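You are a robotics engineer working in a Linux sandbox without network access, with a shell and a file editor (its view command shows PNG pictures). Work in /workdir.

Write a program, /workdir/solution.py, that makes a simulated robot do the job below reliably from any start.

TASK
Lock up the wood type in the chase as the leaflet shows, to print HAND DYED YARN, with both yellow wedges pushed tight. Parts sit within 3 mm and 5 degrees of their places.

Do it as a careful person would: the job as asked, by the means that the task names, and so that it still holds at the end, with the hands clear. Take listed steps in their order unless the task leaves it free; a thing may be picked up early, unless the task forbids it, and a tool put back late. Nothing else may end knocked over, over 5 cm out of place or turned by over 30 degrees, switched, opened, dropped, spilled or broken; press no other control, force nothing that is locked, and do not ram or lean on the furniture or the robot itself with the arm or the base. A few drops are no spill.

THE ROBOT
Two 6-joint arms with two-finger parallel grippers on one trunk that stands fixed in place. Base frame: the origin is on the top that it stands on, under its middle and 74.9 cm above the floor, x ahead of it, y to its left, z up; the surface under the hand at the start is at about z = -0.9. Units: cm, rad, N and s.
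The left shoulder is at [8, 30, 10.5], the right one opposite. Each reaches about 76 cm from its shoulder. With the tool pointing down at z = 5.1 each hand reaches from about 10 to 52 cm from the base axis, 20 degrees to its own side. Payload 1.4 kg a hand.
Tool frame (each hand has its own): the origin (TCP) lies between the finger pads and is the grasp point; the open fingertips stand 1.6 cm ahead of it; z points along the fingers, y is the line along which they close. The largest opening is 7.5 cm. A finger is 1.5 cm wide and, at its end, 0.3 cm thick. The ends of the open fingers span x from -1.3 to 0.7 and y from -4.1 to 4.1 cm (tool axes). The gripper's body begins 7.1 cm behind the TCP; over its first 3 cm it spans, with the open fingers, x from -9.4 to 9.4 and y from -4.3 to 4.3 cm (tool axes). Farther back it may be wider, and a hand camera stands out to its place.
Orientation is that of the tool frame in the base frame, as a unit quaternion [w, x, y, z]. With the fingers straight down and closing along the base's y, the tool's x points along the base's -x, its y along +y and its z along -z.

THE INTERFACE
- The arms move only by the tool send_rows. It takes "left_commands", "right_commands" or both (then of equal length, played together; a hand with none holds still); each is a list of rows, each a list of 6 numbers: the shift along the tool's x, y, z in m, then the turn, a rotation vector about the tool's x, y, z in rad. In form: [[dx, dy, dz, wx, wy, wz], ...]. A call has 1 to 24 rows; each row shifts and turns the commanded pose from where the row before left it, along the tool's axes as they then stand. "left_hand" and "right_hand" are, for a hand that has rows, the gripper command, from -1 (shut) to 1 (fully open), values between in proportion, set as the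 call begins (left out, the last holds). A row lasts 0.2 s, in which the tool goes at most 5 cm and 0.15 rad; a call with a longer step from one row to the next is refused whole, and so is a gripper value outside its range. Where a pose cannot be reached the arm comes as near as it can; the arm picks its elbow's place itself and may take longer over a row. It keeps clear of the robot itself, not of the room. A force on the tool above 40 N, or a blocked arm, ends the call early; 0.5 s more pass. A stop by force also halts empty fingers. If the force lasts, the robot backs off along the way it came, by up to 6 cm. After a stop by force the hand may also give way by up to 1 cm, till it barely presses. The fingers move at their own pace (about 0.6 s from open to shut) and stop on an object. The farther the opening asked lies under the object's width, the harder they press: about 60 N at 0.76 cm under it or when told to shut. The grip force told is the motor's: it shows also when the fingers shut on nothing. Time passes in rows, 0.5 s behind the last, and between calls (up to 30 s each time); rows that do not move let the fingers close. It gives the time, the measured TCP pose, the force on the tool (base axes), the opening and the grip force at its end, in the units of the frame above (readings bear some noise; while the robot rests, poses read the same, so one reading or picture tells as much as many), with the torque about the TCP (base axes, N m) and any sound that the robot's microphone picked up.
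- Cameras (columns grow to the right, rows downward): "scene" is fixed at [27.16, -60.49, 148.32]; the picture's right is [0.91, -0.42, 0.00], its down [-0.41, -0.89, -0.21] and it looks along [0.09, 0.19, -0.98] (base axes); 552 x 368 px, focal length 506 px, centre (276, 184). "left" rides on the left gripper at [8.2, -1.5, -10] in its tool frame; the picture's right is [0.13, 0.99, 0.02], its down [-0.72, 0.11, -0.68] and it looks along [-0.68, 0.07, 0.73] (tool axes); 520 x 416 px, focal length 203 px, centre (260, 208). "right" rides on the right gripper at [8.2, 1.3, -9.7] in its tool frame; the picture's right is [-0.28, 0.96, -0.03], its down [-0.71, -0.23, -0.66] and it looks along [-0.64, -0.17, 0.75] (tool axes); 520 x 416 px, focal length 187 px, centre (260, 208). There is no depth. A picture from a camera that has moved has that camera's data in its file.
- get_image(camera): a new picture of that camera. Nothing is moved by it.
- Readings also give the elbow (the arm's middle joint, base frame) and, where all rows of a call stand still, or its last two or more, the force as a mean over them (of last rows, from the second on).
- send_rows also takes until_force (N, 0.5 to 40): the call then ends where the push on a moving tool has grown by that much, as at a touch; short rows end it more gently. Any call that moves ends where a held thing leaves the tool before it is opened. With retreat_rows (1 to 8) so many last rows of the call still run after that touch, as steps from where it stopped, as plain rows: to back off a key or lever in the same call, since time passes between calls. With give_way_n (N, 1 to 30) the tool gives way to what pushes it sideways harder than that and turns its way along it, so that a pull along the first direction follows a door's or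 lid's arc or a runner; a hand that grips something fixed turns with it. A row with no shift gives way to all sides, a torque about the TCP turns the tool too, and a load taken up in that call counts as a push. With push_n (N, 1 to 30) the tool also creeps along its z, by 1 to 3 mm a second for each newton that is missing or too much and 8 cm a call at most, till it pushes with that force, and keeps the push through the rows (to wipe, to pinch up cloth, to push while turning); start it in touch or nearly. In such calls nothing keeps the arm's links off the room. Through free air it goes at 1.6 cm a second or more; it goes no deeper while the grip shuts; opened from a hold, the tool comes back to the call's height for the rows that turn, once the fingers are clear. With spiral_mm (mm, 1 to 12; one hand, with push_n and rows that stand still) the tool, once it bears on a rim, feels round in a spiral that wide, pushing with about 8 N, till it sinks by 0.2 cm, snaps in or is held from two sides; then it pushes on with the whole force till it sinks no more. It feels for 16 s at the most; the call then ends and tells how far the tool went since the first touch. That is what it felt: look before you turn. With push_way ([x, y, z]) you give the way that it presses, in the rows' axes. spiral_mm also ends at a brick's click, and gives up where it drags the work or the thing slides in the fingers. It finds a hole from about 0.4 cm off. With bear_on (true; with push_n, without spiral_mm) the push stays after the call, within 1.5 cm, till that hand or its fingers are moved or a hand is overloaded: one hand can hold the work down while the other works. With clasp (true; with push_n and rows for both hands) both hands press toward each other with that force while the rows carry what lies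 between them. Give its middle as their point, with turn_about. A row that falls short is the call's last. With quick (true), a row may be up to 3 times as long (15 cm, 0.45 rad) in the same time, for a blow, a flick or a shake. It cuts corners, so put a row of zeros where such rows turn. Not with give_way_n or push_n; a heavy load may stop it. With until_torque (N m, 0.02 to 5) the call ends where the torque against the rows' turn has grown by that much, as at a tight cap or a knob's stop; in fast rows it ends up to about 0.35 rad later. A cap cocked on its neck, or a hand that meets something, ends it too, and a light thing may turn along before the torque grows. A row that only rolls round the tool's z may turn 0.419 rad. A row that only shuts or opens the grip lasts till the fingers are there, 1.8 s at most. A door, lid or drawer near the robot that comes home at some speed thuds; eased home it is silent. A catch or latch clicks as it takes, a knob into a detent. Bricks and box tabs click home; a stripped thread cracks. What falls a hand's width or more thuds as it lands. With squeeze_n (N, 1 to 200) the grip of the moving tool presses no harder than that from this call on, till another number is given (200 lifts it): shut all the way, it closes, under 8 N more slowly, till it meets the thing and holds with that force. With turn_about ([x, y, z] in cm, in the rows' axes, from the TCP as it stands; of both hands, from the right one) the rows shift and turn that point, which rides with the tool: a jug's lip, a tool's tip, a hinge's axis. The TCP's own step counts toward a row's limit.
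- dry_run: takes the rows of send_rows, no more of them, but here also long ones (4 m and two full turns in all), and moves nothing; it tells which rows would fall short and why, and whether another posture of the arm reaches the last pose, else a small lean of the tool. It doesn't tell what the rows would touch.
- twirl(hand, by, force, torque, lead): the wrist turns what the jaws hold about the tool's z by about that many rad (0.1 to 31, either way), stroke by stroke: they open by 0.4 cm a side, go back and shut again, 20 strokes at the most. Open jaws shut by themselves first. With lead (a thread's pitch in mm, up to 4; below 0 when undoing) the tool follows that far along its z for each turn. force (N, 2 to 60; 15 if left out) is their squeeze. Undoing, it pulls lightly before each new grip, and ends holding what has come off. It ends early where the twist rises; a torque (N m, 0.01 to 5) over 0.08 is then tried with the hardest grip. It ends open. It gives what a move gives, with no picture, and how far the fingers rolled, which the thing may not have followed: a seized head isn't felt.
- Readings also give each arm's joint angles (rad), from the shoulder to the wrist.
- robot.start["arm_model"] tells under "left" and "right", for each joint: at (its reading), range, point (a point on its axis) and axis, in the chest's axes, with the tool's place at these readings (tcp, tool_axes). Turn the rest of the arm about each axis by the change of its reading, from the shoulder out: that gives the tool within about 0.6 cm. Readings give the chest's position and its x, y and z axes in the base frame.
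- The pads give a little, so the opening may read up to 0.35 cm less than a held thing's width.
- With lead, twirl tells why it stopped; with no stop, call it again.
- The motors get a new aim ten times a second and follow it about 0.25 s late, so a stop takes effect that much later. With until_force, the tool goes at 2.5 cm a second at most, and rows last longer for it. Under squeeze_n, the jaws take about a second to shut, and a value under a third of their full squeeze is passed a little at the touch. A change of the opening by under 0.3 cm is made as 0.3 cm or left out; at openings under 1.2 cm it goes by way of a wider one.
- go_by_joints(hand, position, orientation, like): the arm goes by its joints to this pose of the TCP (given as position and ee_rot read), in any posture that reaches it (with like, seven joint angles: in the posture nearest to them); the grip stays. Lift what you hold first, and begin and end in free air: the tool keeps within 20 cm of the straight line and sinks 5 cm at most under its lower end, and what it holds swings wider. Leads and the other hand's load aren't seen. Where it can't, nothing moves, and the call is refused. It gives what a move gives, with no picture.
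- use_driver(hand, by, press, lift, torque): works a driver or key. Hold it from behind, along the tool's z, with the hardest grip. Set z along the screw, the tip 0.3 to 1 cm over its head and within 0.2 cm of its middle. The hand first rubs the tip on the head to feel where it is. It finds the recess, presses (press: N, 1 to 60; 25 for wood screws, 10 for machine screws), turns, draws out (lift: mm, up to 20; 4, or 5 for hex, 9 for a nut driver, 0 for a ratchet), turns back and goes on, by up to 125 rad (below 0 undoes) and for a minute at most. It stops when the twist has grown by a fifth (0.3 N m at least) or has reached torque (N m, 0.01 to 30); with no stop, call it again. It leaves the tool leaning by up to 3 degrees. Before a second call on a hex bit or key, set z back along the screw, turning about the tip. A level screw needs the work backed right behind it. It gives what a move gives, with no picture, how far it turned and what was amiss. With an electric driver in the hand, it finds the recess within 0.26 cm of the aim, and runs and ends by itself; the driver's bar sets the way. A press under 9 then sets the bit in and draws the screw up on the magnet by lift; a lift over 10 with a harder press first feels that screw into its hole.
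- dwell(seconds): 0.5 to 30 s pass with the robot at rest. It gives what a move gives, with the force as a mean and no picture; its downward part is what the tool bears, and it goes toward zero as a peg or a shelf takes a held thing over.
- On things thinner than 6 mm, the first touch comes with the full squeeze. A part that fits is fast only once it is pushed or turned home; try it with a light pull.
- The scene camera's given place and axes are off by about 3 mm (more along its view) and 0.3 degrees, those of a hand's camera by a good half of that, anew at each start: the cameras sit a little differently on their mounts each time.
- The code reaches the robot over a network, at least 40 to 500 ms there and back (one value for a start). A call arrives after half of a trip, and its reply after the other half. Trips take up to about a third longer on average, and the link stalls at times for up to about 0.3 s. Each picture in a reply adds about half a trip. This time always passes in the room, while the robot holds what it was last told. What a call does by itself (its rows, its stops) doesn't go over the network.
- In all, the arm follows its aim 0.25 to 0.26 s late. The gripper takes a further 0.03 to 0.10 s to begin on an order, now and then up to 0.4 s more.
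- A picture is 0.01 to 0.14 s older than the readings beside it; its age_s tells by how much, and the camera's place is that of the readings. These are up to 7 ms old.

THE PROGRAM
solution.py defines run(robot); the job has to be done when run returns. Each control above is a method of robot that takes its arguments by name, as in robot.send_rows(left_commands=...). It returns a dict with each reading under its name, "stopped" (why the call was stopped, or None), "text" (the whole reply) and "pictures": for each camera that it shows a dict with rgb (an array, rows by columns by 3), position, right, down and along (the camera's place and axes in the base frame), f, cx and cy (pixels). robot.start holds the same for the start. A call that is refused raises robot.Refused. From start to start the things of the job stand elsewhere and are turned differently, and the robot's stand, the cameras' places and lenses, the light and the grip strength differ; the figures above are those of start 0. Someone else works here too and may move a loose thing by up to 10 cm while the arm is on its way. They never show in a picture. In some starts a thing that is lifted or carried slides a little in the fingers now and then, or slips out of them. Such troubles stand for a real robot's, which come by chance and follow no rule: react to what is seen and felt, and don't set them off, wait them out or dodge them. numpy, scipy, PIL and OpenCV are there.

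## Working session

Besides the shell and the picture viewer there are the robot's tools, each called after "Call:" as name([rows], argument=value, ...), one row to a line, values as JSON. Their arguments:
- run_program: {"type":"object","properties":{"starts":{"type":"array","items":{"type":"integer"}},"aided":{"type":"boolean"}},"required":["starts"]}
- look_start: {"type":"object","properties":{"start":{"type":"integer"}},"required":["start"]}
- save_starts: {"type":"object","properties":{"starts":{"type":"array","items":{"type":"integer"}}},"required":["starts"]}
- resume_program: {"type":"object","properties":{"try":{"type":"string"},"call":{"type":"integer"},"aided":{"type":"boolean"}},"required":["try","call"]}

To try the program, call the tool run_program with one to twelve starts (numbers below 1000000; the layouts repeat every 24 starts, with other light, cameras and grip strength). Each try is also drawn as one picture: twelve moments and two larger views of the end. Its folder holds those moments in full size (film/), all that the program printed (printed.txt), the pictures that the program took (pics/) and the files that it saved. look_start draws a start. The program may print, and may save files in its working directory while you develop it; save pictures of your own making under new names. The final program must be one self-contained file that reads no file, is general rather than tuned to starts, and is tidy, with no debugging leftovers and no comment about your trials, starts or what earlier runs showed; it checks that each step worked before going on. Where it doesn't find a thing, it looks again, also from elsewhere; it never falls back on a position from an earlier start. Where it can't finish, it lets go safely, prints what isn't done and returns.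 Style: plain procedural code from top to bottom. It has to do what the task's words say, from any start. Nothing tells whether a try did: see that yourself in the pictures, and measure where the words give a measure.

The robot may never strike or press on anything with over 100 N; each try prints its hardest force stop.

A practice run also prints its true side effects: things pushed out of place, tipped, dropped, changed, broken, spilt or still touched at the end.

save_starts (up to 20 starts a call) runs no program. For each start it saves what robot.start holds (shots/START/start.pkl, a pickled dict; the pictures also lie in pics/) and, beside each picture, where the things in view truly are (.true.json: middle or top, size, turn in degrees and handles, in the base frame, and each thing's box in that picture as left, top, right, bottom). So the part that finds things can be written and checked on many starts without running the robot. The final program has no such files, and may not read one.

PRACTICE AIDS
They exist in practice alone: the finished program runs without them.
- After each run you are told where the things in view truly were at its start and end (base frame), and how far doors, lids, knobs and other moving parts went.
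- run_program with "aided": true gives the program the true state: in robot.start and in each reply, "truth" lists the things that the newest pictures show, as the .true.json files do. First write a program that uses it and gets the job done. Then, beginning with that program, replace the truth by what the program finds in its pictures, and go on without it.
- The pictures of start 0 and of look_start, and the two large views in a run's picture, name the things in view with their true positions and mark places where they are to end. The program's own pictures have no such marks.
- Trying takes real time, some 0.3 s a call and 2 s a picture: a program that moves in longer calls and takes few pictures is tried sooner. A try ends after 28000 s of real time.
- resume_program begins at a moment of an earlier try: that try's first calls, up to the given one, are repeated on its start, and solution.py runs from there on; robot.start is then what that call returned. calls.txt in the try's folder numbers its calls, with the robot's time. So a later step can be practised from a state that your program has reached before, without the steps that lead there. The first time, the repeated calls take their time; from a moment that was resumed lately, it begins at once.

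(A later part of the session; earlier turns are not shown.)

Call:
run_program(starts=[0,1,2,4,6,7,10,12,13,14,15,16], aided=true)

```text
start 0: the program ran to its end; ended at 1870 s after 784 calls; force stops 0; side effects: none; picture: runs/020_start0/film.png
truly, at the start (base frame, cm): iron chase middle [44.9, -22.7, 0.0], turned -31.0 degrees; letter n block middle [66.8, -18.4, 0.3], turned -104.0 degrees; letter a block middle [42.6, -3.5, 0.3], turned 3.0 degrees; letter h block middle [35.4, -7.1, 0.3], turned 16.0 degrees; furniture strip middle [57.6, -28.7, 0.0], turned 60.0 degrees; letter d block middle [31.1, -36.2, 0.3], turned -168.0 degrees; letter e block middle [63.8, -51.5, 0.3], turned 160.0 degrees; letter y block middle [34.2, 0.5, 0.3], turned -32.0 degrees; letter d block middle [13.4, 2.3, 0.3], turned 54.0 degrees; furniture strip middle [36.1, -44.9, 0.0], turned 42.0 degrees; letter n block middle [10.6, -15.4, 0.3], turned 86.0 degrees; letter r block middle [20.5, -38.3, 0.3], turned 10.0 degrees; letter a block middle [28.7, -13.4, 0.3], turned 54.0 degrees; letter y block middle [76.2, -25.7, 0.3], turned -38.0 degrees; dark taper stick middle [63.6, -33.3, 0.0], turned 54.0 degrees; red taper stick middle [77.7, -38.7, 0.0], turned 51.0 degrees
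truly, at the end (base frame, cm): iron chase middle [44.9, -22.7, 0.0], turned -31.0 degrees; letter d block middle [48.6, -22.9, 0.8], turned -31.0 degrees; letter n block middle [37.1, -22.3, 0.8], turned -31.0 degrees; letter a block middle [48.5, -16.5, 0.8], turned -31.0 degrees; letter h block middle [51.4, -18.2, 0.8], turned -31.0 degrees; furniture strip middle [42.9, -22.6, 0.6], turned -31.0 degrees; letter d block middle [40.0, -17.7, 0.8], turned -31.0 degrees; letter e block middle [42.7, -19.3, 0.8], turned -31.0 degrees; letter y block middle [45.5, -21.0, 0.8], turned -31.0 degrees; letter d block middle [42.8, -13.0, 0.8], turned -31.0 degrees; furniture strip middle [45.7, -17.9, 0.6], turned -31.0 degrees; letter n block middle [45.6, -14.7, 0.8], turned 149.0 degrees; letter r block middle [39.7, -23.9, 0.8], turned -31.0 degrees; letter a block middle [42.5, -25.5, 0.8], turned -31.0 degrees; letter y block middle [45.6, -27.4, 0.8], turned -31.0 degrees; dark taper stick middle [51.4, -24.5, 0.6], turned 59.0 degrees
calls 784 real 2587 cpu 199 mem 472

start 1: the program ran to its end; ended at 2097 s after 827 calls; force stops 0; side effects: none; picture: runs/020_start1/film.png
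truly, at the start (base frame, cm): iron chase middle [29.9, -21.9, 0.0], turned -42.0 degrees; letter d block middle [16.9, 13.2, 0.3], turned 135.0 degrees; letter n block middle [30.5, -0.5, 0.3], turned -29.0 degrees; letter a block middle [22.6, -5.7, 0.3], turned 137.0 degrees; letter h block middle [39.8, -8.4, 0.3], turned -145.0 degrees; furniture strip middle [30.3, -55.6, 0.0], turned -12.0 degrees; letter d block middle [66.5, -45.9, 0.3], turned -27.0 degrees; letter e block middle [25.3, -44.0, 0.3], turned 109.0 degrees; letter y block middle [21.1, -37.7, 0.3], turned -141.0 degrees; letter d block middle [50.0, -22.8, 0.3], turned 29.0 degrees; furniture strip middle [45.3, -38.9, 0.0], turned 49.0 degrees; letter n block middle [-9.5, -21.3, 0.3], turned -89.0 degrees; letter r block middle [47.0, -15.8, 0.3], turned -143.0 degrees; letter a block middle [-8.1, -5.3, 0.3], turned -32.0 degrees; letter y block middle [66.0, -30.9, 0.3], turned 150.0 degrees; dark taper stick middle [36.1, -39.0, 0.0], turned 49.0 degrees
truly, at the end (base frame, cm): iron chase middle [29.9, -21.9, 0.0], turned -42.0 degrees; letter d block middle [25.6, -15.5, 0.9], turned -42.0 degrees; letter n block middle [32.2, -13.5, 0.9], turned 138.0 degrees; letter a block middle [35.0, -15.9, 0.9], turned -42.0 degrees; letter h block middle [37.8, -18.4, 0.9], turned 138.0 degrees; furniture strip middle [31.7, -16.9, 0.6], turned -42.0 degrees; letter d block middle [33.8, -22.8, 0.9], turned -42.0 degrees; letter e block middle [28.2, -17.8, 0.9], turned -42.0 degrees; letter y block middle [30.9, -20.2, 0.9], turned -42.0 degrees; letter d block middle [29.6, -11.1, 0.9], turned -42.0 degrees; furniture strip middle [27.7, -21.3, 0.6], turned -42.0 degrees; letter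 n block middle [21.6, -19.8, 0.9], turned -42.0 degrees; letter r block middle [24.1, -22.0, 0.9], turned -42.0 degrees; letter a block middle [26.7, -24.4, 0.9], turned -42.0 degrees; letter y block middle [29.7, -27.0, 0.9], turned -42.0 degrees; dark taper stick middle [36.4, -25.1, 0.6], turned 48.0 degrees
calls 827 real 2824 cpu 228 mem 546

start 2: the program ran to its end; ended at 2228 s after 941 calls; force stops 0; side effects: none; picture: runs/020_start2/film.png
truly, at the start (base frame, cm): iron chase middle [31.4, 4.7, 0.1], turned -98.0 degrees; letter d block middle [32.8, 31.2, 0.4], turned -92.0 degrees; letter n block middle [48.1, 9.4, 0.4], turned -60.0 degrees; letter a block middle [53.2, 32.2, 0.4], turned 171.0 degrees; letter h block middle [44.6, -8.9, 0.4], turned 36.0 degrees; furniture strip middle [14.9, -9.6, 0.1], turned 2.0 degrees; letter d block middle [20.3, 25.8, 0.4], turned -100.0 degrees; letter e block middle [26.2, 25.3, 0.4], turned -3.0 degrees; letter y block middle [33.9, 23.8, 0.4], turned -91.0 degrees; letter d block middle [1.4, -17.9, 0.4], turned -61.0 degrees; furniture strip middle [22.8, -20.1, 0.1], turned 166.0 degrees; letter n block middle [47.4, 26.0, 0.4], turned -12.0 degrees; letter r block middle [46.3, 2.5, 0.4], turned 79.0 degrees; letter a block middle [28.8, 37.7, 0.4], turned -168.0 degrees; letter y block middle [10.0, 10.0, 0.4], turned -144.0 degrees; dark taper stick middle [31.1, -13.7, 0.1], turned 172.0 degrees
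truly, at the end (base frame, cm): iron chase middle [31.4, 4.7, 0.1], turned -98.0 degrees; letter d block middle [34.0, 11.3, 0.9], turned -98.0 degrees; letter n block middle [28.6, 12.1, 0.9], turned -98.0 degrees; letter a block middle [38.6, 3.9, 0.9], turned -98.0 degrees; letter h block middle [38.1, 0.5, 0.9], turned 82.0 degrees; furniture strip middle [36.1, 6.0, 0.7], turned -98.0 degrees; letter d block middle [39.5, 10.6, 0.9], turned -98.0 degrees; letter e block middle [33.6, 8.2, 0.9], turned -98.0 degrees; letter y block middle [33.2, 4.8, 0.9], turned -98.0 degrees; letter d block middle [32.7, 1.3, 0.9], turned -98.0 degrees; furniture strip middle [30.6, 6.7, 0.7], turned -98.0 degrees; letter n block middle [39.0, 7.3, 0.9], turned -98.0 degrees; letter r block middle [28.2, 9.1, 0.9], turned -98.0 degrees; letter a block middle [27.8, 5.8, 0.9], turned -98.0 degrees; letter y block middle [27.3, 2.2, 0.9], turned -98.0 degrees; dark taper stick middle [32.3, -2.0, 0.7], turned -8.0 degrees
calls 941 real 2938 cpu 307 mem 589

start 4: the program ran to its end; ended at 1900 s after 829 calls; force stops 0; side effects: none; picture: runs/020_start4/film.png
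truly, at the start (base frame, cm): iron chase middle [37.7, -16.8, 0.3], turned -56.0 degrees; letter d block middle [39.6, -40.7, 0.6], turned 141.0 degrees; letter n block middle [13.9, -21.4, 0.6], turned -109.0 degrees; letter a block middle [9.4, -14.4, 0.6], turned -11.0 degrees; letter h block middle [50.3, -46.5, 0.6], turned -64.0 degrees; furniture strip middle [36.5, -35.6, 0.3], turned -137.0 degrees; letter d block middle [74.6, -26.3, 0.6], turned -84.0 degrees; letter e block middle [33.5, 4.9, 0.6], turned 146.0 degrees; letter y block middle [19.3, -7.5, 0.6], turned 15.0 degrees; letter d block middle [12.1, -0.9, 0.6], turned 28.0 degrees; furniture strip middle [58.1, -57.7, 0.3], turned 136.0 degrees; letter n block middle [21.9, 16.0, 0.6], turned -3.0 degrees; letter r block middle [57.6, -41.8, 0.6], turned 2.0 degrees; letter a block middle [37.6, 13.4, 0.6], turned 139.0 degrees; letter y block middle [-5.5, -8.2, 0.6], turned -131.0 degrees; dark taper stick middle [58.1, -32.8, 0.3], turned -39.0 degrees
truly, at the end (base frame, cm): iron chase middle [37.7, -16.8, 0.3], turned -56.0 degrees; letter d block middle [35.4, -10.2, 1.1], turned -56.0 degrees; letter n block middle [30.9, -13.2, 1.1], turned -56.0 degrees; letter a block middle [43.5, -12.7, 1.1], turned -56.0 degrees; letter h block middle [45.4, -15.5, 1.1], turned -56.0 degrees; furniture strip middle [40.3, -12.9, 0.8], turned 124.0 degrees; letter d block middle [40.9, -18.5, 1.1], turned -56.0 degrees; letter e block middle [37.1, -12.8, 1.1], turned -56.0 degrees; letter y block middle [38.9, -15.6, 1.1], turned -56.0 degrees; letter d block middle [39.8, -7.3, 1.1], turned -56.0 degrees; furniture strip middle [35.9, -15.8, 0.8], turned 124.0 degrees; letter n block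 middle [41.6, -10.0, 1.1], turned 124.0 degrees; letter r block middle [32.5, -15.7, 1.1], turned -56.0 degrees; letter a block middle [34.3, -18.3, 1.1], turned -56.0 degrees; letter y block middle [36.3, -21.3, 1.1], turned -56.0 degrees; dark taper stick middle [42.7, -21.1, 0.8], turned 34.0 degrees
calls 829 real 2618 cpu 215 mem 618

start 6: the program ran to its end; ended at 1848 s after 807 calls; force stops 0; side effects: none; picture: runs/020_start6/film.png
truly, at the start (base frame, cm): iron chase middle [38.5, -16.5, 0.8], turned -29.0 degrees; letter n block middle [27.2, -5.0, 1.0], turned 110.0 degrees; letter a block middle [41.3, -0.2, 1.0], turned -75.0 degrees; letter h block middle [56.4, -11.0, 1.0], turned 46.0 degrees; furniture strip middle [51.0, -37.5, 0.8], turned -131.0 degrees; letter d block middle [75.8, -21.9, 1.0], turned -116.0 degrees; letter e block middle [2.8, -15.9, 1.0], turned 6.0 degrees; letter y block middle [32.4, -31.0, 1.0], turned 52.0 degrees; letter d block middle [21.1, -8.4, 1.0], turned -145.0 degrees; furniture strip middle [50.0, -26.4, 0.8], turned 37.0 degrees; letter n block middle [18.3, -27.9, 1.0], turned -64.0 degrees; letter r block middle [62.7, -31.5, 1.0], turned -98.0 degrees; letter a block middle [23.1, 9.7, 1.0], turned 156.0 degrees; letter y block middle [15.6, 16.1, 1.0], turned -124.0 degrees; dark taper stick middle [68.4, -45.5, 0.8], turned 102.0 degrees; red taper stick middle [60.9, -42.1, 0.8], turned 73.0 degrees
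truly, at the end (base frame, cm): iron chase middle [38.5, -16.5, 0.8], turned -29.0 degrees; letter d block middle [33.6, -11.9, 1.5], turned -29.0 degrees; letter n block middle [38.9, -8.9, 1.5], turned -29.0 degrees; letter a block middle [36.3, -19.3, 1.5], turned -29.0 degrees; letter h block middle [44.5, -12.0, 1.5], turned -29.0 degrees; furniture strip middle [36.5, -16.5, 1.3], turned 151.0 degrees; letter d block middle [42.0, -16.5, 1.5], turned -29.0 degrees; letter e block middle [36.2, -13.3, 1.5], turned -29.0 degrees; letter y block middle [39.0, -14.9, 1.5], turned -29.0 degrees; letter d block middle [36.1, -7.3, 1.5], turned -29.0 degrees; furniture strip middle [39.1, -11.9, 1.3], turned -29.0 degrees; letter n block middle [31.0, -16.4, 1.5], turned 151.0 degrees; letter r block middle [33.6, -17.8, 1.5], turned -29.0 degrees; letter a block middle [41.7, -10.4, 1.5], turned -29.0 degrees; letter y block middle [39.3, -21.0, 1.5], turned -29.0 degrees; dark taper stick middle [44.7, -18.0, 1.3], turned 61.0 degrees
calls 807 real 2600 cpu 214 mem 519

start 7: the program ran to its end; ended at 2279 s after 944 calls; force stops 0; side effects: none; picture: runs/020_start7/film.png
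truly, at the start (base frame, cm): iron chase middle [41.0, -19.7, 0.9], turned -38.0 degrees; letter d block middle [81.5, -21.2, 1.2], turned 28.0 degrees; letter n block middle [33.2, 1.0, 1.2], turned 123.0 degrees; letter h block middle [24.2, -37.8, 1.2], turned -104.0 degrees; furniture strip middle [56.8, -30.4, 0.9], turned -120.0 degrees; letter e block middle [14.7, -19.6, 1.2], turned -29.0 degrees; letter y block middle [0.2, -14.5, 1.2], turned 81.0 degrees; letter d block middle [22.1, 13.3, 1.2], turned -22.0 degrees; furniture strip middle [78.5, -38.0, 0.9], turned 63.0 degrees; letter n block middle [33.6, -46.2, 1.2], turned 37.0 degrees; letter r block middle [15.5, -4.5, 1.2], turned 110.0 degrees; letter a block middle [13.8, 9.5, 1.2], turned -67.0 degrees; letter y block middle [27.1, -9.9, 1.2], turned 169.0 degrees; dark taper stick middle [32.7, -34.8, 0.9], turned -24.0 degrees; red taper stick middle [63.1, -56.3, 0.9], turned 153.0 degrees; wedge quoin middle [63.3, -17.0, 1.0], turned -50.0 degrees
truly, at the end (base frame, cm): iron chase middle [41.0, -19.7, 0.9], turned -38.0 degrees; letter d block middle [44.8, -20.3, 1.7], turned -38.0 degrees; letter n block middle [42.7, -11.6, 1.7], turned -38.0 degrees; letter a block middle [45.4, -13.7, 1.7], turned -38.0 degrees; letter h block middle [48.2, -15.9, 1.7], turned 142.0 degrees; furniture strip middle [42.4, -14.9, 1.4], turned 142.0 degrees; letter d block middle [36.6, -14.0, 1.7], turned -38.0 degrees; letter e block middle [39.2, -15.9, 1.7], turned -38.0 degrees; letter y block middle [41.9, -18.0, 1.7], turned -38.0 degrees; letter d block middle [40.0, -9.6, 1.7], turned -38.0 degrees; furniture strip middle [39.0, -19.3, 1.4], turned -38.0 degrees; letter n block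 middle [33.2, -18.3, 1.7], turned 142.0 degrees; letter r block middle [35.6, -20.2, 1.7], turned -38.0 degrees; letter a block middle [38.3, -22.3, 1.7], turned -38.0 degrees; letter y block middle [41.2, -24.5, 1.7], turned -38.0 degrees; dark taper stick middle [47.4, -22.2, 1.4], turned 52.0 degrees
calls 944 real 2942 cpu 230 mem 483

start 10: the program ran to its end; ended at 2172 s after 1005 calls; force stops 0; side effects: none; picture: runs/020_start10/film.png
truly, at the start (base frame, cm): iron chase middle [41.8, -20.6, 0.5], turned -45.0 degrees; letter d block middle [3.3, -10.7, 0.8], turned 45.0 degrees; letter n block middle [13.8, -23.6, 0.8], turned 86.0 degrees; letter a block middle [33.7, 5.5, 0.8], turned -34.0 degrees; letter h block middle [17.2, 3.4, 0.8], turned 13.0 degrees; furniture strip middle [24.9, -31.8, 0.6], turned -179.0 degrees; letter d block middle [21.8, 13.8, 0.8], turned -18.0 degrees; letter e block middle [34.8, 17.5, 0.8], turned 56.0 degrees; letter y block middle [19.2, -13.5, 0.8], turned 89.0 degrees; letter d block middle [39.4, -0.5, 0.8], turned -113.0 degrees; furniture strip middle [52.9, -37.2, 0.6], turned 46.0 degrees; letter n block middle [73.2, -32.5, 0.8], turned 160.0 degrees; letter r block middle [48.5, -35.4, 0.8], turned -153.0 degrees; letter a block middle [26.0, -7.6, 0.8], turned 80.0 degrees; letter y block middle [60.6, -23.8, 0.8], turned -50.0 degrees; dark taper stick middle [56.7, -40.1, 0.6], turned 48.0 degrees
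truly, at the end (base frame, cm): iron chase middle [41.8, -20.6, 0.5], turned -45.0 degrees; letter d block middle [45.7, -21.8, 1.4], turned -45.0 degrees; letter n block middle [44.6, -12.3, 1.4], turned 135.0 degrees; letter a block middle [38.5, -23.0, 1.4], turned -45.0 degrees; letter h block middle [49.9, -17.6, 1.4], turned -45.0 degrees; furniture strip middle [43.8, -15.8, 1.1], turned 135.0 degrees; letter d block middle [37.9, -14.0, 1.4], turned -45.0 degrees; letter e block middle [40.3, -16.5, 1.4], turned -45.0 degrees; letter y block middle [42.9, -19.0, 1.4], turned -45.0 degrees; letter d block middle [42.0, -9.8, 1.4], turned -45.0 degrees; furniture strip middle [39.7, -20.0, 1.1], turned -45.0 degrees; letter n block middle [33.6, -18.2, 1.4], turned 135.0 degrees; letter r block middle [36.0, -20.5, 1.4], turned -45.0 degrees; letter a block middle [47.2, -14.9, 1.4], turned -45.0 degrees; letter y block middle [41.4, -25.8, 1.4], turned -45.0 degrees; dark taper stick middle [48.2, -24.2, 1.1], turned 45.0 degrees
calls 1005 real 2858 cpu 197 mem 437

start 12: the program did not end by itself; ended at 1566 s after 633 calls; force stops 0; side effects: tf strip2 is still touched; picture: runs/020_start12/film.png
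truly, at the start (base frame, cm): iron chase middle [44.6, 26.6, 0.8], turned -140.0 degrees; letter d block middle [67.0, 53.6, 1.1], turned 159.0 degrees; letter n block middle [60.0, 64.4, 1.1], turned -147.0 degrees; letter a block middle [32.7, 15.9, 1.1], turned -56.0 degrees; letter h block middle [48.7, 3.8, 1.1], turned -20.0 degrees; furniture strip middle [68.6, 34.2, 0.8], turned 49.0 degrees; letter d block middle [25.2, 25.6, 1.1], turned 81.0 degrees; letter e block middle [13.1, 11.0, 1.1], turned 132.0 degrees; letter y block middle [18.8, -7.8, 1.1], turned 161.0 degrees; letter d block middle [51.8, 47.8, 1.1], turned 156.0 degrees; furniture strip middle [64.8, 20.3, 0.8], turned -138.0 degrees; letter n block middle [36.5, -0.4, 1.1], turned 60.0 degrees; letter r block middle [18.3, 23.5, 1.1], turned -60.0 degrees; letter a block middle [31.4, 36.5, 1.1], turned -20.0 degrees; letter y block middle [25.4, 4.2, 1.1], turned 75.0 degrees; dark taper stick middle [62.8, 41.5, 0.8], turned -128.0 degrees
truly, at the end (base frame, cm): iron chase middle [44.6, 26.6, 0.8], turned -140.0 degrees; letter d block middle [56.4, 34.1, 1.6], turned 33.0 degrees; letter n block middle [60.0, 64.4, 1.1], turned -147.0 degrees; letter a block middle [49.6, 21.0, 1.6], turned -140.0 degrees; letter h block middle [46.9, 18.7, 1.6], turned 40.0 degrees; furniture strip middle [68.6, 34.2, 0.8], turned 49.0 degrees; letter d block middle [54.8, 25.5, 1.6], turned -140.0 degrees; letter e block middle [45.8, 26.0, 1.6], turned -116.0 degrees; letter y block middle [18.8, -7.8, 1.1], turned 161.0 degrees; letter d block middle [47.8, 28.8, 1.6], turned -121.0 degrees; furniture strip middle [49.1, 24.3, 1.3], turned -140.0 degrees; letter n block middle [52.2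, 23.3, 1.6], turned 40.0 degrees; letter a block middle [31.4, 36.5, 1.1], turned -20.0 degrees; letter y block middle [42.4, 23.1, 1.6], turned -115.0 degrees; dark taper stick middle [62.8, 41.5, 0.8], turned -128.0 degrees; red taper stick middle [75.8, 57.0, 0.8], turned -32.0 degrees

start 13: the program ran to its end; ended at 2150 s after 815 calls; force stops 0; side effects: none; picture: runs/020_start13/film.png
truly, at the start (base frame, cm): iron chase middle [46.3, -36.8, 0.4], turned 99.0 degrees; letter d block middle [24.4, -23.6, 0.7], turned 13.0 degrees; letter n block middle [17.0, -33.4, 0.7], turned -33.0 degrees; letter a block middle [46.0, -61.0, 0.7], turned -4.0 degrees; letter h block middle [37.7, 3.6, 0.7], turned -129.0 degrees; furniture strip middle [37.9, -52.2, 0.4], turned 9.0 degrees; letter d block middle [56.0, -0.4, 0.7], turned -47.0 degrees; letter e block middle [18.8, -13.1, 0.7], turned -107.0 degrees; letter y block middle [49.2, -15.5, 0.7], turned 159.0 degrees; letter d block middle [6.6, -16.4, 0.7], turned -143.0 degrees; furniture strip middle [44.6, -54.9, 0.4], turned 30.0 degrees; letter n block middle [40.6, -20.3, 0.7], turned -39.0 degrees; letter r block middle [61.7, -62.2, 0.7], turned -148.0 degrees; letter a block middle [42.5, -71.4, 0.7], turned -76.0 degrees; letter y block middle [24.4, -9.0, 0.7], turned -40.0 degrees; dark taper stick middle [17.5, -52.6, 0.4], turned -131.0 degrees
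truly, at the end (base frame, cm): iron chase middle [46.3, -36.8, 0.4], turned 99.0 degrees; letter d block middle [39.8, -45.3, 1.3], turned 99.0 degrees; letter n block middle [51.4, -43.5, 1.3], turned 99.0 degrees; letter a block middle [38.6, -38.2, 1.3], turned 99.0 degrees; letter h block middle [38.0, -34.5, 1.3], turned -81.0 degrees; furniture strip middle [41.8, -39.5, 1.0], turned 99.0 degrees; letter d block middle [45.6, -44.4, 1.3], turned 99.0 degrees; letter e block middle [45.0, -41.0, 1.3], turned 99.0 degrees; letter y block middle [49.6, -32.9, 1.3], turned 99.0 degrees; letter d block middle [43.8, -33.6, 1.3], turned 99.0 degrees; furniture strip middle [47.6, -38.5, 1.0], turned 99.0 degrees; letter n block middle [39.2, -41.8, 1.3], turned -81.0 degrees; letter r block middle [50.8, -40.2, 1.3], turned 99.0 degrees; letter a block middle [50.3, -36.8, 1.3], turned 99.0 degrees; letter y block middle [44.4, -37.4, 1.3], turned 99.0 degrees; dark taper stick middle [43.2, -30.2, 1.0], turned -171.0 degrees
calls 815 real 2690 cpu 177 mem 418

start 14: the program ran to its end; ended at 569 s after 190 calls; force stops 0; side effects: none; picture: runs/020_start14/film.png
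truly, at the start (base frame, cm): iron chase middle [44.5, 9.4, 0.7], turned 13.0 degrees; letter d block middle [49.7, 26.6, 1.0], turned -161.0 degrees; letter n block middle [29.6, 2.4, 1.0], turned -13.0 degrees; letter a block middle [75.3, 25.2, 1.0], turned 53.0 degrees; letter h block middle [27.3, 9.4, 1.0], turned 140.0 degrees; furniture strip middle [58.1, 7.7, 0.8], turned 99.0 degrees; letter d block middle [38.6, -12.6, 1.0], turned -166.0 degrees; letter e block middle [38.6, 24.1, 1.0], turned 88.0 degrees; letter y block middle [18.7, 16.4, 1.0], turned 115.0 degrees; letter d block middle [20.4, -12.7, 1.0], turned -54.0 degrees; furniture strip middle [74.0, 14.3, 0.8], turned -5.0 degrees; letter n block middle [51.7, -6.6, 1.0], turned 22.0 degrees; letter r block middle [6.4, 9.7, 1.0], turned -15.0 degrees; letter a block middle [13.7, 1.3, 1.0], turned -73.0 degrees; letter y block middle [45.3, -12.6, 1.0], turned -104.0 degrees; dark taper stick middle [61.4, 24.7, 0.8], turned -129.0 degrees
truly, at the end (base frame, cm): iron chase middle [44.5, 9.4, 0.7], turned 13.0 degrees; letter d block middle [49.7, 26.6, 1.0], turned -161.0 degrees; letter n block middle [39.5, 15.6, 1.6], turned 13.0 degrees; letter a block middle [74.1, 29.1, 1.0], turned 44.0 degrees; letter h block middle [27.3, 9.4, 1.0], turned 140.0 degrees; furniture strip middle [58.1, 7.7, 0.8], turned 99.0 degrees; letter d block middle [36.2, 14.9, 1.6], turned 13.0 degrees; letter e block middle [38.6, 24.1, 1.0], turned 88.0 degrees; letter y block middle [18.7, 16.4, 1.0], turned 115.0 degrees; letter d block middle [26.9, 16.5, 1.0], turned -46.0 degrees; furniture strip middle [74.3, 14.3, 0.8], turned -4.0 degrees; letter n block middle [51.7, -6.6, 1.0], turned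 22.0 degrees; letter r block middle [6.4, 9.7, 1.0], turned -15.0 degrees; letter a block middle [14.7, -3.8, 1.0], turned -74.0 degrees; letter y block middle [45.3, -12.6, 1.0], turned -104.0 degrees; dark taper stick middle [61.4, 24.7, 0.8], turned -129.0 degrees
Giving up: the A cannot be reached
Not in place: A, H, strip, D, E, Y, D, strip, N, R, A, Y, dark taper, red taper, wedge, wedge
calls 190 real 1307 cpu 251 mem 390

start 15: the program ran to its end; ended at 2012 s after 816 calls; force stops 0; side effects: none; picture: runs/020_start15/film.png
truly, at the start (base frame, cm): iron chase middle [32.9, -21.9, 0.6], turned -85.0 degrees; letter d block middle [44.8, 12.0, 0.9], turned -11.0 degrees; letter n block middle [43.2, 2.3, 0.9], turned 26.0 degrees; letter a block middle [20.8, 5.0, 0.9], turned 167.0 degrees; letter h block middle [30.4, -41.4, 0.9], turned 91.0 degrees; furniture strip middle [18.9, -58.9, 0.7], turned -172.0 degrees; letter d block middle [11.7, 4.3, 0.9], turned 170.0 degrees; letter e block middle [45.3, -42.3, 0.9], turned -127.0 degrees; letter y block middle [15.7, -19.8, 0.9], turned -162.0 degrees; letter d block middle [29.5, -2.2, 0.9], turned -114.0 degrees; furniture strip middle [37.6, -56.1, 0.7], turned 167.0 degrees; letter n block middle [47.5, -19.2, 0.9], turned -38.0 degrees; letter r block middle [20.1, -7.2, 0.9], turned -13.0 degrees; letter a block middle [14.4, -31.1, 0.9], turned -177.0 degrees; letter y block middle [42.1, -7.2, 0.9], turned 162.0 degrees; dark taper stick middle [29.3, -49.1, 0.7], turned 20.0 degrees
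truly, at the end (base frame, cm): iron chase middle [32.7, -21.2, 0.6], turned -88.0 degrees; letter d block middle [34.3, -14.6, 1.4], turned -88.0 degrees; letter n block middle [39.5, -17.6, 1.4], turned 92.0 degrees; letter a block middle [39.6, -20.8, 1.4], turned -88.0 degrees; letter h block middle [39.7, -24.1, 1.4], turned 92.0 degrees; furniture strip middle [37.0, -19.3, 1.2], turned -88.0 degrees; letter d block middle [34.5, -24.2, 1.4], turned -88.0 degrees; letter e block middle [34.3, -17.6, 1.4], turned -88.0 degrees; letter y block middle [29.4, -24.2, 1.4], turned -88.0 degrees; letter d block middle [39.4, -14.4, 1.4], turned -88.0 degrees; furniture strip middle [31.8, -19.5, 1.2], turned -88.0 degrees; letter n block middle [29.1, -14.7, 1.4], turned -88.0 degrees; letter r block middle [29.2, -17.6, 1.4], turned -88.0 degrees; letter a block middle [29.3, -20.7, 1.4], turned -88.0 degrees; letter y block middle [34.4, -20.8, 1.4], turned -88.0 degrees; dark taper stick middle [34.7, -27.3, 1.2], turned 2.0 degrees
calls 816 real 2724 cpu 247 mem 547

start 16: the program ran to its end; ended at 2612 s after 964 calls; force stops 0; side effects: none; picture: runs/020_start16/film.png
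truly, at the start (base frame, cm): iron chase middle [31.0, -0.9, 0.3], turned -104.0 degrees; letter d block middle [24.1, -17.6, 0.6], turned 124.0 degrees; letter n block middle [48.9, 16.3, 0.6], turned 151.0 degrees; letter a block middle [52.6, 21.2, 0.6], turned 46.0 degrees; letter h block middle [48.6, 5.1, 0.6], turned 131.0 degrees; furniture strip middle [21.1, -34.9, 0.4], turned -169.0 degrees; letter d block middle [18.6, 19.0, 0.6], turned 72.0 degrees; letter e block middle [37.9, -27.6, 0.6], turned 149.0 degrees; letter y block middle [40.5, -19.4, 0.6], turned 91.0 degrees; letter d block middle [16.7, 28.6, 0.6], turned -89.0 degrees; furniture strip middle [51.4, -39.3, 0.4], turned 34.0 degrees; letter n block middle [32.2, -19.5, 0.6], turned 94.0 degrees; letter r block middle [33.0, 16.3, 0.6], turned 95.0 degrees; letter a block middle [25.8, 20.9, 0.6], turned -116.0 degrees; letter y block middle [33.3, 36.2, 0.6], turned -175.0 degrees; dark taper stick middle [14.9, 6.7, 0.4], turned 70.0 degrees
truly, at the end (base frame, cm): iron chase middle [31.0, -0.9, 0.3], turned -104.0 degrees; letter d block middle [34.5, 5.6, 1.2], turned -104.0 degrees; letter n block middle [39.2, 0.9, 1.2], turned 76.0 degrees; letter a block middle [27.4, 0.6, 1.2], turned -104.0 degrees; letter h block middle [37.5, -6.0, 1.2], turned 76.0 degrees; furniture strip middle [30.5, 1.2, 0.9], turned -104.0 degrees; letter d block middle [40.0, 4.3, 1.2], turned -104.0 degrees; letter e block middle [33.7, 2.4, 1.2], turned -104.0 degrees; letter y block middle [32.9, -1.0, 1.2], turned -104.0 degrees; letter d block middle [32.0, -4.7, 1.2], turned -104.0 degrees; furniture strip middle [36.0, -0.2, 0.9], turned 76.0 degrees; letter n block middle [29.0,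 7.0, 1.2], turned 76.0 degrees; letter r block middle [28.2, 3.9, 1.2], turned -104.0 degrees; letter a block middle [38.3, -2.5, 1.2], turned -104.0 degrees; letter y block middle [26.5, -3.1, 1.2], turned -104.0 degrees; dark taper stick middle [31.2, -8.0, 0.9], turned -14.0 degrees
Giving up: no wedge is to be seen
Not in place: wedge
calls 964 real 3086 cpu 367 mem 594
```

```bash
cd /workdir && cat dev/tr.py dev/w1.py && for s in 0 1 2 4 6 7 10 12 13 14 15 16; do echo "== $s"; grep -E "TROUBLE|STOP|REFUSED|Fatal|CRASH|drag [A-Zsdrw]" runs/020_start$s/notes.txt | cut -c1-130; done
```

```text
# tr.py N RUN... : the first N troubles of each run, with the step
import sys,re,glob
for d in sorted(x for a in sys.argv[2:] for x in glob.glob('runs/'+a)):
    out=[]; k=''
    try: lines=open(d+'/notes.txt').read().splitlines()
    except OSError: print(d,'no notes'); continue
    for l in lines:
        w=l.split()
        if len(w)<3: continue
        if w[1]=='off': k=w[2][:4]
        if w[1] in('TROUBLE','REFUSED') or w[1:3]==['look','failed']: out.append(f"{w[0]} {k}:"+re.sub(r'stopped in row \d+ \(\w+ hand\): |; the commanded.*|\bthe |something is |there is ','',' '.join(w[2:]))[:32])
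        if w[1]=='dragged': out.append(f'{w[0]} {k}:DRAG')
    print(d[5:],len(out),'|'.join(out[:int(sys.argv[1])]))
# w1.py RUN... : last views flattened on the wedges' top plane in the chase's frame, with the target outlines
exec(open('dev/h.py').read()); ims=[]; R=24
for run in sys.argv[1:]:
    st,L=load(run); V=framed_views(st,L,len(L)-int(os.environ.get('B',40)),len(L)); job.chase=[t for t in job.things if t.kind=='chase'][0]; S=leaflet_steps()
    for j in (-2,-1):
        fr=in_chase([*S[j].spot[:2],0])@scaled(job.x[SIZE]); P=lattice(spread(6,1/R)[::-1],spread(6,1/R),[2.08])[:,[1,0,2]]; n=int(len(P)**.5)
        v=max(V[(1 if j==-2 else -1):],key=lambda v:sharpness(v,fr)*sample(v.image,pixels(v,inverse(v.frame)@fr,lattice([-2,0,2],[-2,0,2],[2])))[:,3].mean()**2)
        im=sample(v.rgb,pixels(v,inverse(v.frame)@fr,P)).reshape(n,n,3); im=(255*(im/255.)**.6).astype(np.uint8); eye=(inverse(fr)@v.frame)[:3,3]
        for s in S+[Record(kind='chase',spot=np.zeros(3))]:
            sh=SHAPES[s.kind]; Q=apply(inverse(fr)@in_chase(s.spot)@scaled(job.x[SIZE]),np.c_[sh.outline,np.full(4,sh.top)] if s.kind!='chase' else np.c_[rectangle(*INSIDE),np.full(4,WALL_TOP-FLOOR)]); Q=eye+(Q-eye)*(eye[2]-2.08)/(eye[2]-Q[:,2:])
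            for c in Q[:,:2]*[R,-R]+n//2: cv2.drawMarker(im,tuple(np.round(c).astype(int)),(0,255,0) if s.kind=='wedge' else (0,200,255),0,4)
        cv2.putText(im,f'{run[9:]} {v.call} {eye.round()}',(3,12),0,.4,(0,255,255)); ims.append(im)
ims+=[ims[0]*0]*(-len(ims)%4); cv2.imwrite('v/cu.png',np.vstack([np.hstack(ims[i:i+4]) for i in range(0,len(ims),4)])[...,::-1])
== 0
488 drag Y [ 77.29 -25.63  -0.65] inf 0.83 [-5.9  1.1  0. ]
500 drag Y [ 72.15 -24.6   -0.92] inf 1.11 [-5.32  2.78  0.  ]
578 drag red taper [ 78.9 -38.7   0.9] inf 0.88 [-5.95  0.8   0.  ]
594 drag red taper [ 73.3  -37.84   0.89] inf 0.89 [-5.96  0.72  0.  ]
604 drag red taper [ 67.86 -37.31   0.87] inf 3.23 [-3.39  0.28  0.  ]
== 1
500 TROUBLE the A is not where it was
503 drag A [-5.58 -5.72 -0.55] 3.96 2.02 [-5.75 -1.71  0.  ]
521 STOP None r_force: 30.9 right_joint angles: [2.239, 0.428, 0.0, 1.676, 1.344, 1.698, -0.316] right_elbow: [-1.98, -19.81, 34.4
521 TROUBLE the arm fell short
522 REFUSED go_by_joints it found no way there; nothing moved
523 REFUSED go_by_joints it found no way there; nothing moved
524 REFUSED go_by_joints it found no way there; nothing moved
== 2
336 drag D [  0.79 -17.93  -1.05] 8.07 2.72 [-4.37 -1.18  0.  ]
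349 drag D [ -2.65 -20.06  -0.95] 6.94 7.41 [-3.73 -1.24  0.  ]
357 STOP None ipper_force: 0.8 right_joint angles: [1.529, -0.422, 0.0, 2.543, 1.07, 1.433, 0.658] right_elbow: [5.6, -38.82, 34.5
357 TROUBLE the arm fell short
359 STOP stopped in row 15 (right hand): the arm was blocked (arm near the robot's body); the commanded pose is now the measured o
359 TROUBLE stopped in row 15 (right hand): the arm was blocked (arm near the robot's body); the commanded pose is now the measure
360 drag D [ -2.63 -19.94  -0.91] 8.57 9.58 [-3.45 -1.51  0.  ]
361 STOP None t_joint angles: [1.792, -0.304, 0.0, 2.318, 1.262, 1.37, 0.347] right_elbow: [7.3, -35.71, 35.72] right hand out of 
361 TROUBLE the arm fell short
362 drag D [ -2.63 -19.94  -0.91] 8.99 9.72 [-2.01 -0.5   0.  ]
== 4
306 drag D [ 74.9  -27.26  -1.47] inf 1.30 [-3.46 -4.9   0.  ]
315 drag D [ 71.47 -31.41  -1.44] 6.48 0.87 [-5.78 -1.6   0.  ]
438 TROUBLE the R is not where it was
445 TROUBLE the R is gone
494 TROUBLE the A is not where it was
498 drag A [38.47 12.89  2.43] inf 12.57 [-2.25  5.56  0.  ]
625 drag red taper [ 69.76 -40.47  -2.72] 3.56 1.75 [-4.38  3.28  0.  ]
== 6
256 drag E [  2.72 -16.32   0.09] 4.23 1.85 [-5.11  3.14  0.  ]
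323 drag D [ 76.08 -23.14  -2.03] inf 0.84 [-5.97 -0.64  0.  ]
333 drag D [ 70.76 -23.15  -2.17] 5.10 1.41 [-5.11 -3.15  0.  ]
411 STOP None _force: 0.1 right_joint angles: [-0.155, -0.499, 0.0, 2.545, 1.077, 1.553, 0.991] right_elbow: [-4.49, -28.29, 33.71
411 TROUBLE the arm fell short
420 STOP stopped in row 11 (right hand): the held thing left the tool; the commanded pose is now the measured one ight_finger_gap:
420 TROUBLE stopped in row 11 (right hand): the held thing left the tool; the commanded pose is now the measured one
428 TROUBLE the N is gone
549 drag dark taper [ 68.26 -46.81  -1.36] inf 2.90 [-2.33  2.    0.  ]
559 drag dark taper [ 66.25 -45.22  -1.33] 5.99 6.93 [-0.57 -1.92  0.  ]
575 drag dark taper [ 66.24 -46.38  -1.35] 6.16 6.95 [-1.38 -1.44  0.  ]
== 7
117 TROUBLE the A is not where it was
124 TROUBLE the A is gone
125 STOP None force: 0.0 right_joint angles: [-0.34, -0.421, 0.0, 2.412, 1.223, 1.468, 0.911] right_elbow: [-2.3, -27.1, 34.6] rig
125 TROUBLE the arm fell short
129 STOP None pper_force: 0.0 right_joint angles: [-0.271, -0.49, 0.0, 2.457, 1.213, 1.583, 1.016] right_elbow: [-4.0, -27.2, 33.8
129 TROUBLE the arm fell short
136 STOP None per_force: 0.0 right_joint angles: [-0.075, -0.363, 0.0, 2.475, 1.312, 1.3, -1.948] right_elbow: [-1.31, -29.4, 35.2
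136 TROUBLE the arm fell short
308 drag D [ 82.15 -20.89   0.5 ] inf 3.84 [-3.92  3.47  0.  ]
324 drag D [ 79.43 -18.48   0.36] inf 2.87 [-4.41  3.72  0.  ]
337 drag D [ 75.58 -14.96   0.33] inf 1.65 [-4.76 -3.51  0.  ]
398 drag strip [ 79.3  -37.76   1.09] inf 2.83 [-5.28 -2.57  0.  ]
414 drag strip [ 74.14 -40.05   1.08] inf 2.31 [-5.75 -1.72  0.  ]
423 drag strip [ 69.02 -41.28   1.1 ] 5.98 2.81 [-5.12 -2.96  0.  ]
673 STOP stopped in row 6 (right hand): the held thing left the tool; the commanded pose is now the measured one  right_finger_gap
673 TROUBLE stopped in row 6 (right hand): the held thing left the tool; the commanded pose is now the measured one
823 drag wedge [ 69.98 -10.19  -0.53] inf 2.48 [ 0.31 -5.99  0.  ]
833 drag wedge [ 70.02 -14.82  -0.57] inf 1.76 [-5.43 -2.55  0.  ]
== 10
401 drag N [ 72.79 -32.65   2.78] inf 0.79 [-6.    0.24  0.  ]
813 drag wedge [ 71.88 -42.63   2.78] inf 0.96 [-5.8   1.53  0.  ]
== 12
109 STOP None 3, 0.297, 0.811, -0.175] right_wrist_force: [-0.7, -0.5, -0.9] right_wrist_torque: [-0.01, -0.01, 0.02] right_finger
340 TROUBLE the fingers have missed the strip
350 TROUBLE the fingers have missed the strip
564 drag D [67.55 53.11  2.77] inf 0.97 [-5.84 -1.11  0.  ]
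595 STOP stopped in row 13 (left hand): the held thing left the tool; the commanded pose is now the measured one ] right_finger_ga
595 TROUBLE stopped in row 13 (left hand): the held thing left the tool; the commanded pose is now the measured one
597 drag D [51.61 29.38 -2.55] inf 22.60 [-5.86 -1.3   0.  ]
608 drag D [48.58 28.63 -2.21] inf 20.05 [-4.19 -2.94  0.  ]
618 drag D [46.29 25.84 -2.18] inf 20.76 [ 0.37 -5.99  0.  ]
627 drag D [48.38 19.98 -2.47] inf 22.91 [ 3.65 -4.76  0.  ]
== 13
318 drag D [  7.91 -16.42  -2.5 ] 4.93 1.77 [3.56 4.29 0.  ]
365 TROUBLE the strip is not where it was
373 TROUBLE the strip is gone
428 STOP None force: 0.2 right_joint angles: [-0.07, -0.51, 0.0, 2.454, 1.199, 1.466, -1.011] right_elbow: [-4.79, -29.19, 33.61] 
428 TROUBLE the arm fell short
460 drag R [ 63.03 -62.43  -2.59] 4.85 1.05 [-5.04  2.82  0.  ]
== 14
68 TROUBLE something is in the way down
80 TROUBLE something is in the way down
169 TROUBLE the A is not where it was
176 TROUBLE the A is gone
176 TROUBLE the A cannot be reached
176 TROUBLE the A cannot be reached
176 TROUBLE the A cannot be reached
176 TROUBLE the A cannot be reached
176 TROUBLE the A cannot be reached
176 TROUBLE the A cannot be reached
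176 TROUBLE the A cannot be reached
176 TROUBLE the A cannot be reached
176 TROUBLE the A cannot be reached
176 TROUBLE the A cannot be reached
176 TROUBLE the A cannot be reached
176 TROUBLE the A cannot be reached
176 TROUBLE the A cannot be reached
176 TROUBLE the A cannot be reached
176 TROUBLE the A cannot be reached
176 TROUBLE the A cannot be reached
176 TROUBLE the A cannot be reached
176 TROUBLE the A cannot be reached
176 TROUBLE the A cannot be reached
176 TROUBLE the A cannot be reached
176 drag A [75.64 25.64  0.93] inf 30.92 [-2.26  4.84  0.  ]
187 TROUBLE the A cannot be reached
187 TROUBLE the A cannot be reached
187 TROUBLE the A cannot be reached
187 TROUBLE the A cannot be reached
187 TROUBLE the A cannot be reached
187 TROUBLE the A cannot be reached
== 15
453 drag A [ 15.04 -30.94  -3.08] 6.74 3.21 [0.64 1.99 0.  ]
465 drag A [ 15.21 -29.37  -3.09] 6.69 6.99 [0. 2. 0.]
474 drag A [ 15.03 -27.74  -3.09] 6.82 6.35 [ 1.01 -1.73  0.  ]
485 drag A [ 15.31 -29.18  -3.12] 6.77 8.81 [0.06 2.   0.  ]
495 drag A [ 15.47 -27.66  -3.1 ] 8.07 8.18 [ 0.62 -1.9   0.  ]
510 STOP None r_force: 0.1 right_joint angles: [0.173, -0.449, 0.0, 2.353, 1.415, 1.452, -1.264] right_elbow: [-3.28, -31.62, 34.3
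510 TROUBLE the arm fell short
518 TROUBLE the S is gone
520 STOP None r_force: 0.0 right_joint angles: [-0.22, -0.382, 0.0, 2.372, 1.405, 1.682, 1.318] right_elbow: [-1.7, -28.28, 34.98]
520 TROUBLE the arm fell short
521 drag A [ 15.65 -29.07  -3.14] inf 10.74 [ 2.01 -1.38  0.  ]
658 STOP None ripper_force: 0.0 right_joint angles: [-0.709, -0.07, 0.0, 2.365, 1.107, 1.726, -0.36] right_elbow: [6.1, -30.12, 36
658 TROUBLE the arm fell short
== 16
254 TROUBLE the fingers have missed the strip
801 TROUBLE the fingers have missed the wedge
807 TROUBLE the wedge has moved
815 TROUBLE the fingers have missed the wedge
```

```bash
cd /workdir && tail -40 runs/020_start12/notes.txt | cut -c1-200; ls runs/020_start12; cat runs/020_start12/printed.txt | tail
```

```text
575 hooked True [ 0.25 -0.01  0.18]
576 dragged [-0.12 -0.1   0.11]
578 off D loose
578 fetch D [61.78 52.01  2.78] left 7.44 at [-0.09  0.07  2.38] z [-0.56 -0.08 -0.82] y [-0.  -1.   0.1]
585 descend [0.59 0.33 1.49]
592 descend [0.37 0.02 0.27]
593 grip D 4.31 4.37
594 deliver [5.56]
595 STOP stopped in row 13 (left hand): the held thing left the tool; the commanded pose is now the measured one ] right_finger_gap: 7.49 right_gripper_force: 0.0 right_joint angles: [-0.691, -0.403, 
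595 TROUBLE stopped in row 13 (left hand): the held thing left the tool; the commanded pose is now the measured one
597 off D loose
597 drag plan left 22.60 [ 3.68  1.2  -0.38  6.    0.38  0.62 -1.84]
597 drag plan right 30.24 [2.33 0.3  0.31 5.31 0.37 1.02 1.18]
597 drag D [51.61 29.38 -2.55] inf 22.60 [-5.86 -1.3   0.  ]
600 descend [0.05 0.02 0.09]
602 descend [ 0.08 -0.    0.01]
603 hooked False [ 0.03  0.02 -0.12]
604 dragged [-0.66 -0.27 -0.66]
608 off D loose
608 drag plan left 20.05 [ 3.75  0.98 -0.32  5.11  0.05  1.01 -1.23]
608 drag plan right 22.35 [ 0.66  1.    1.01  2.   -0.33  1.09 -1.02]
608 drag D [48.58 28.63 -2.21] inf 20.05 [-4.19 -2.94  0.  ]
612 descend [-0.06 -0.12 -0.06]
614 descend [-0.04 -0.01  0.11]
615 hooked False [0.01 0.07 0.01]
616 dragged [ 0.23 -0.09  0.17]
618 off D loose
618 drag plan left 20.76 [ 0.34  0.92 -0.9   6.   -0.03  0.45  0.18]
618 drag plan right 21.12 [ 0.27  0.96 -1.01  5.   -0.33  0.98 -0.97]
618 drag D [46.29 25.84 -2.18] inf 20.76 [ 0.37 -5.99  0.  ]
621 descend [ 0.03 -0.02  0.06]
623 descend [ 0.01 -0.06  0.07]
624 hooked False [ 0.15 -0.08  0.23]
625 dragged [ 1.89 -3.01  0.19]
627 off D loose
627 drag plan left 22.91 [ 0.61  0.7  -0.02  6.   -0.25  0.26  0.85]
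627 drag plan right 23.30 [ 0.43  0.44 -0.14  6.   -0.44  1.04 -0.97]
627 drag D [48.38 19.98 -2.47] inf 22.91 [ 3.65 -4.76  0.  ]
630 descend [ 0.08  0.11 -0.17]
632 descend [ 0.08 -0.07 -0.13]
calls.txt
film
film.png
notes.txt
pics
printed.txt
solution.py
```

```bash
cd /workdir && tail -3 runs/020_start12/calls.txt | cut -c1-600; echo; ls -la runs/020_start12 runs/018_start12; tail -3 runs/018_start12/calls.txt | cut -c1-600; dmesg 2>/dev/null | tail; cat /sys/fs/cgroup/memory.events /sys/fs/cgroup/memory.max /sys/fs/cgroup/memory.peak 2>/dev/null; df -h /workdir | tail -1; free -m
```

```text
631 1560.9 s get_image
632 1563.5 s send_rows
633 1565.7 s send_rows

runs/018_start12:
total 1932
drwxr-xr-x  4 agent agent    4096 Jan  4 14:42 .
drwxr-xr-x 65 agent agent    4096 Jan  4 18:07 ..
-rw-r--r--  1 agent agent    2589 Jan  1  1970 calls.txt
drwxr-xr-x  2 agent agent    4096 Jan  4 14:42 film
-rw-r--r--  1 agent agent 1860398 Jan  1  1970 film.png
drwxr-xr-x  2 agent agent    4096 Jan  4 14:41 pics
-rw-r--r--  1 agent agent       0 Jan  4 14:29 printed.txt
-rw-r--r--  1 agent agent   93414 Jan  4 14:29 solution.py

runs/020_start12:
total 1948
drwxr-xr-x  4 agent agent    4096 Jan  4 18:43 .
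drwxr-xr-x 65 agent agent    4096 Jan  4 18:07 ..
-rw-r--r--  1 agent agent   14064 Jan  1  1970 calls.txt
drwxr-xr-x  2 agent agent    4096 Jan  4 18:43 film
-rw-r--r--  1 agent agent 1827077 Jan  1  1970 film.png
-rw-r--r--  1 agent agent    9793 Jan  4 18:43 notes.txt
drwxr-xr-x  2 agent agent   12288 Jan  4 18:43 pics
-rw-r--r--  1 agent agent       0 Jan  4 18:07 printed.txt
-rw-r--r--  1 agent agent  107614 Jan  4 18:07 solution.py
122 382.0 s get_image
123 385.4 s send_rows
124 385.4 s get_image
/dev/vda        252G  9.6G   72G  12% /
               total        used        free      shared  buff/cache   available
Mem:            3984         357        3439          13         419        3626
Swap:              0           0           0
```

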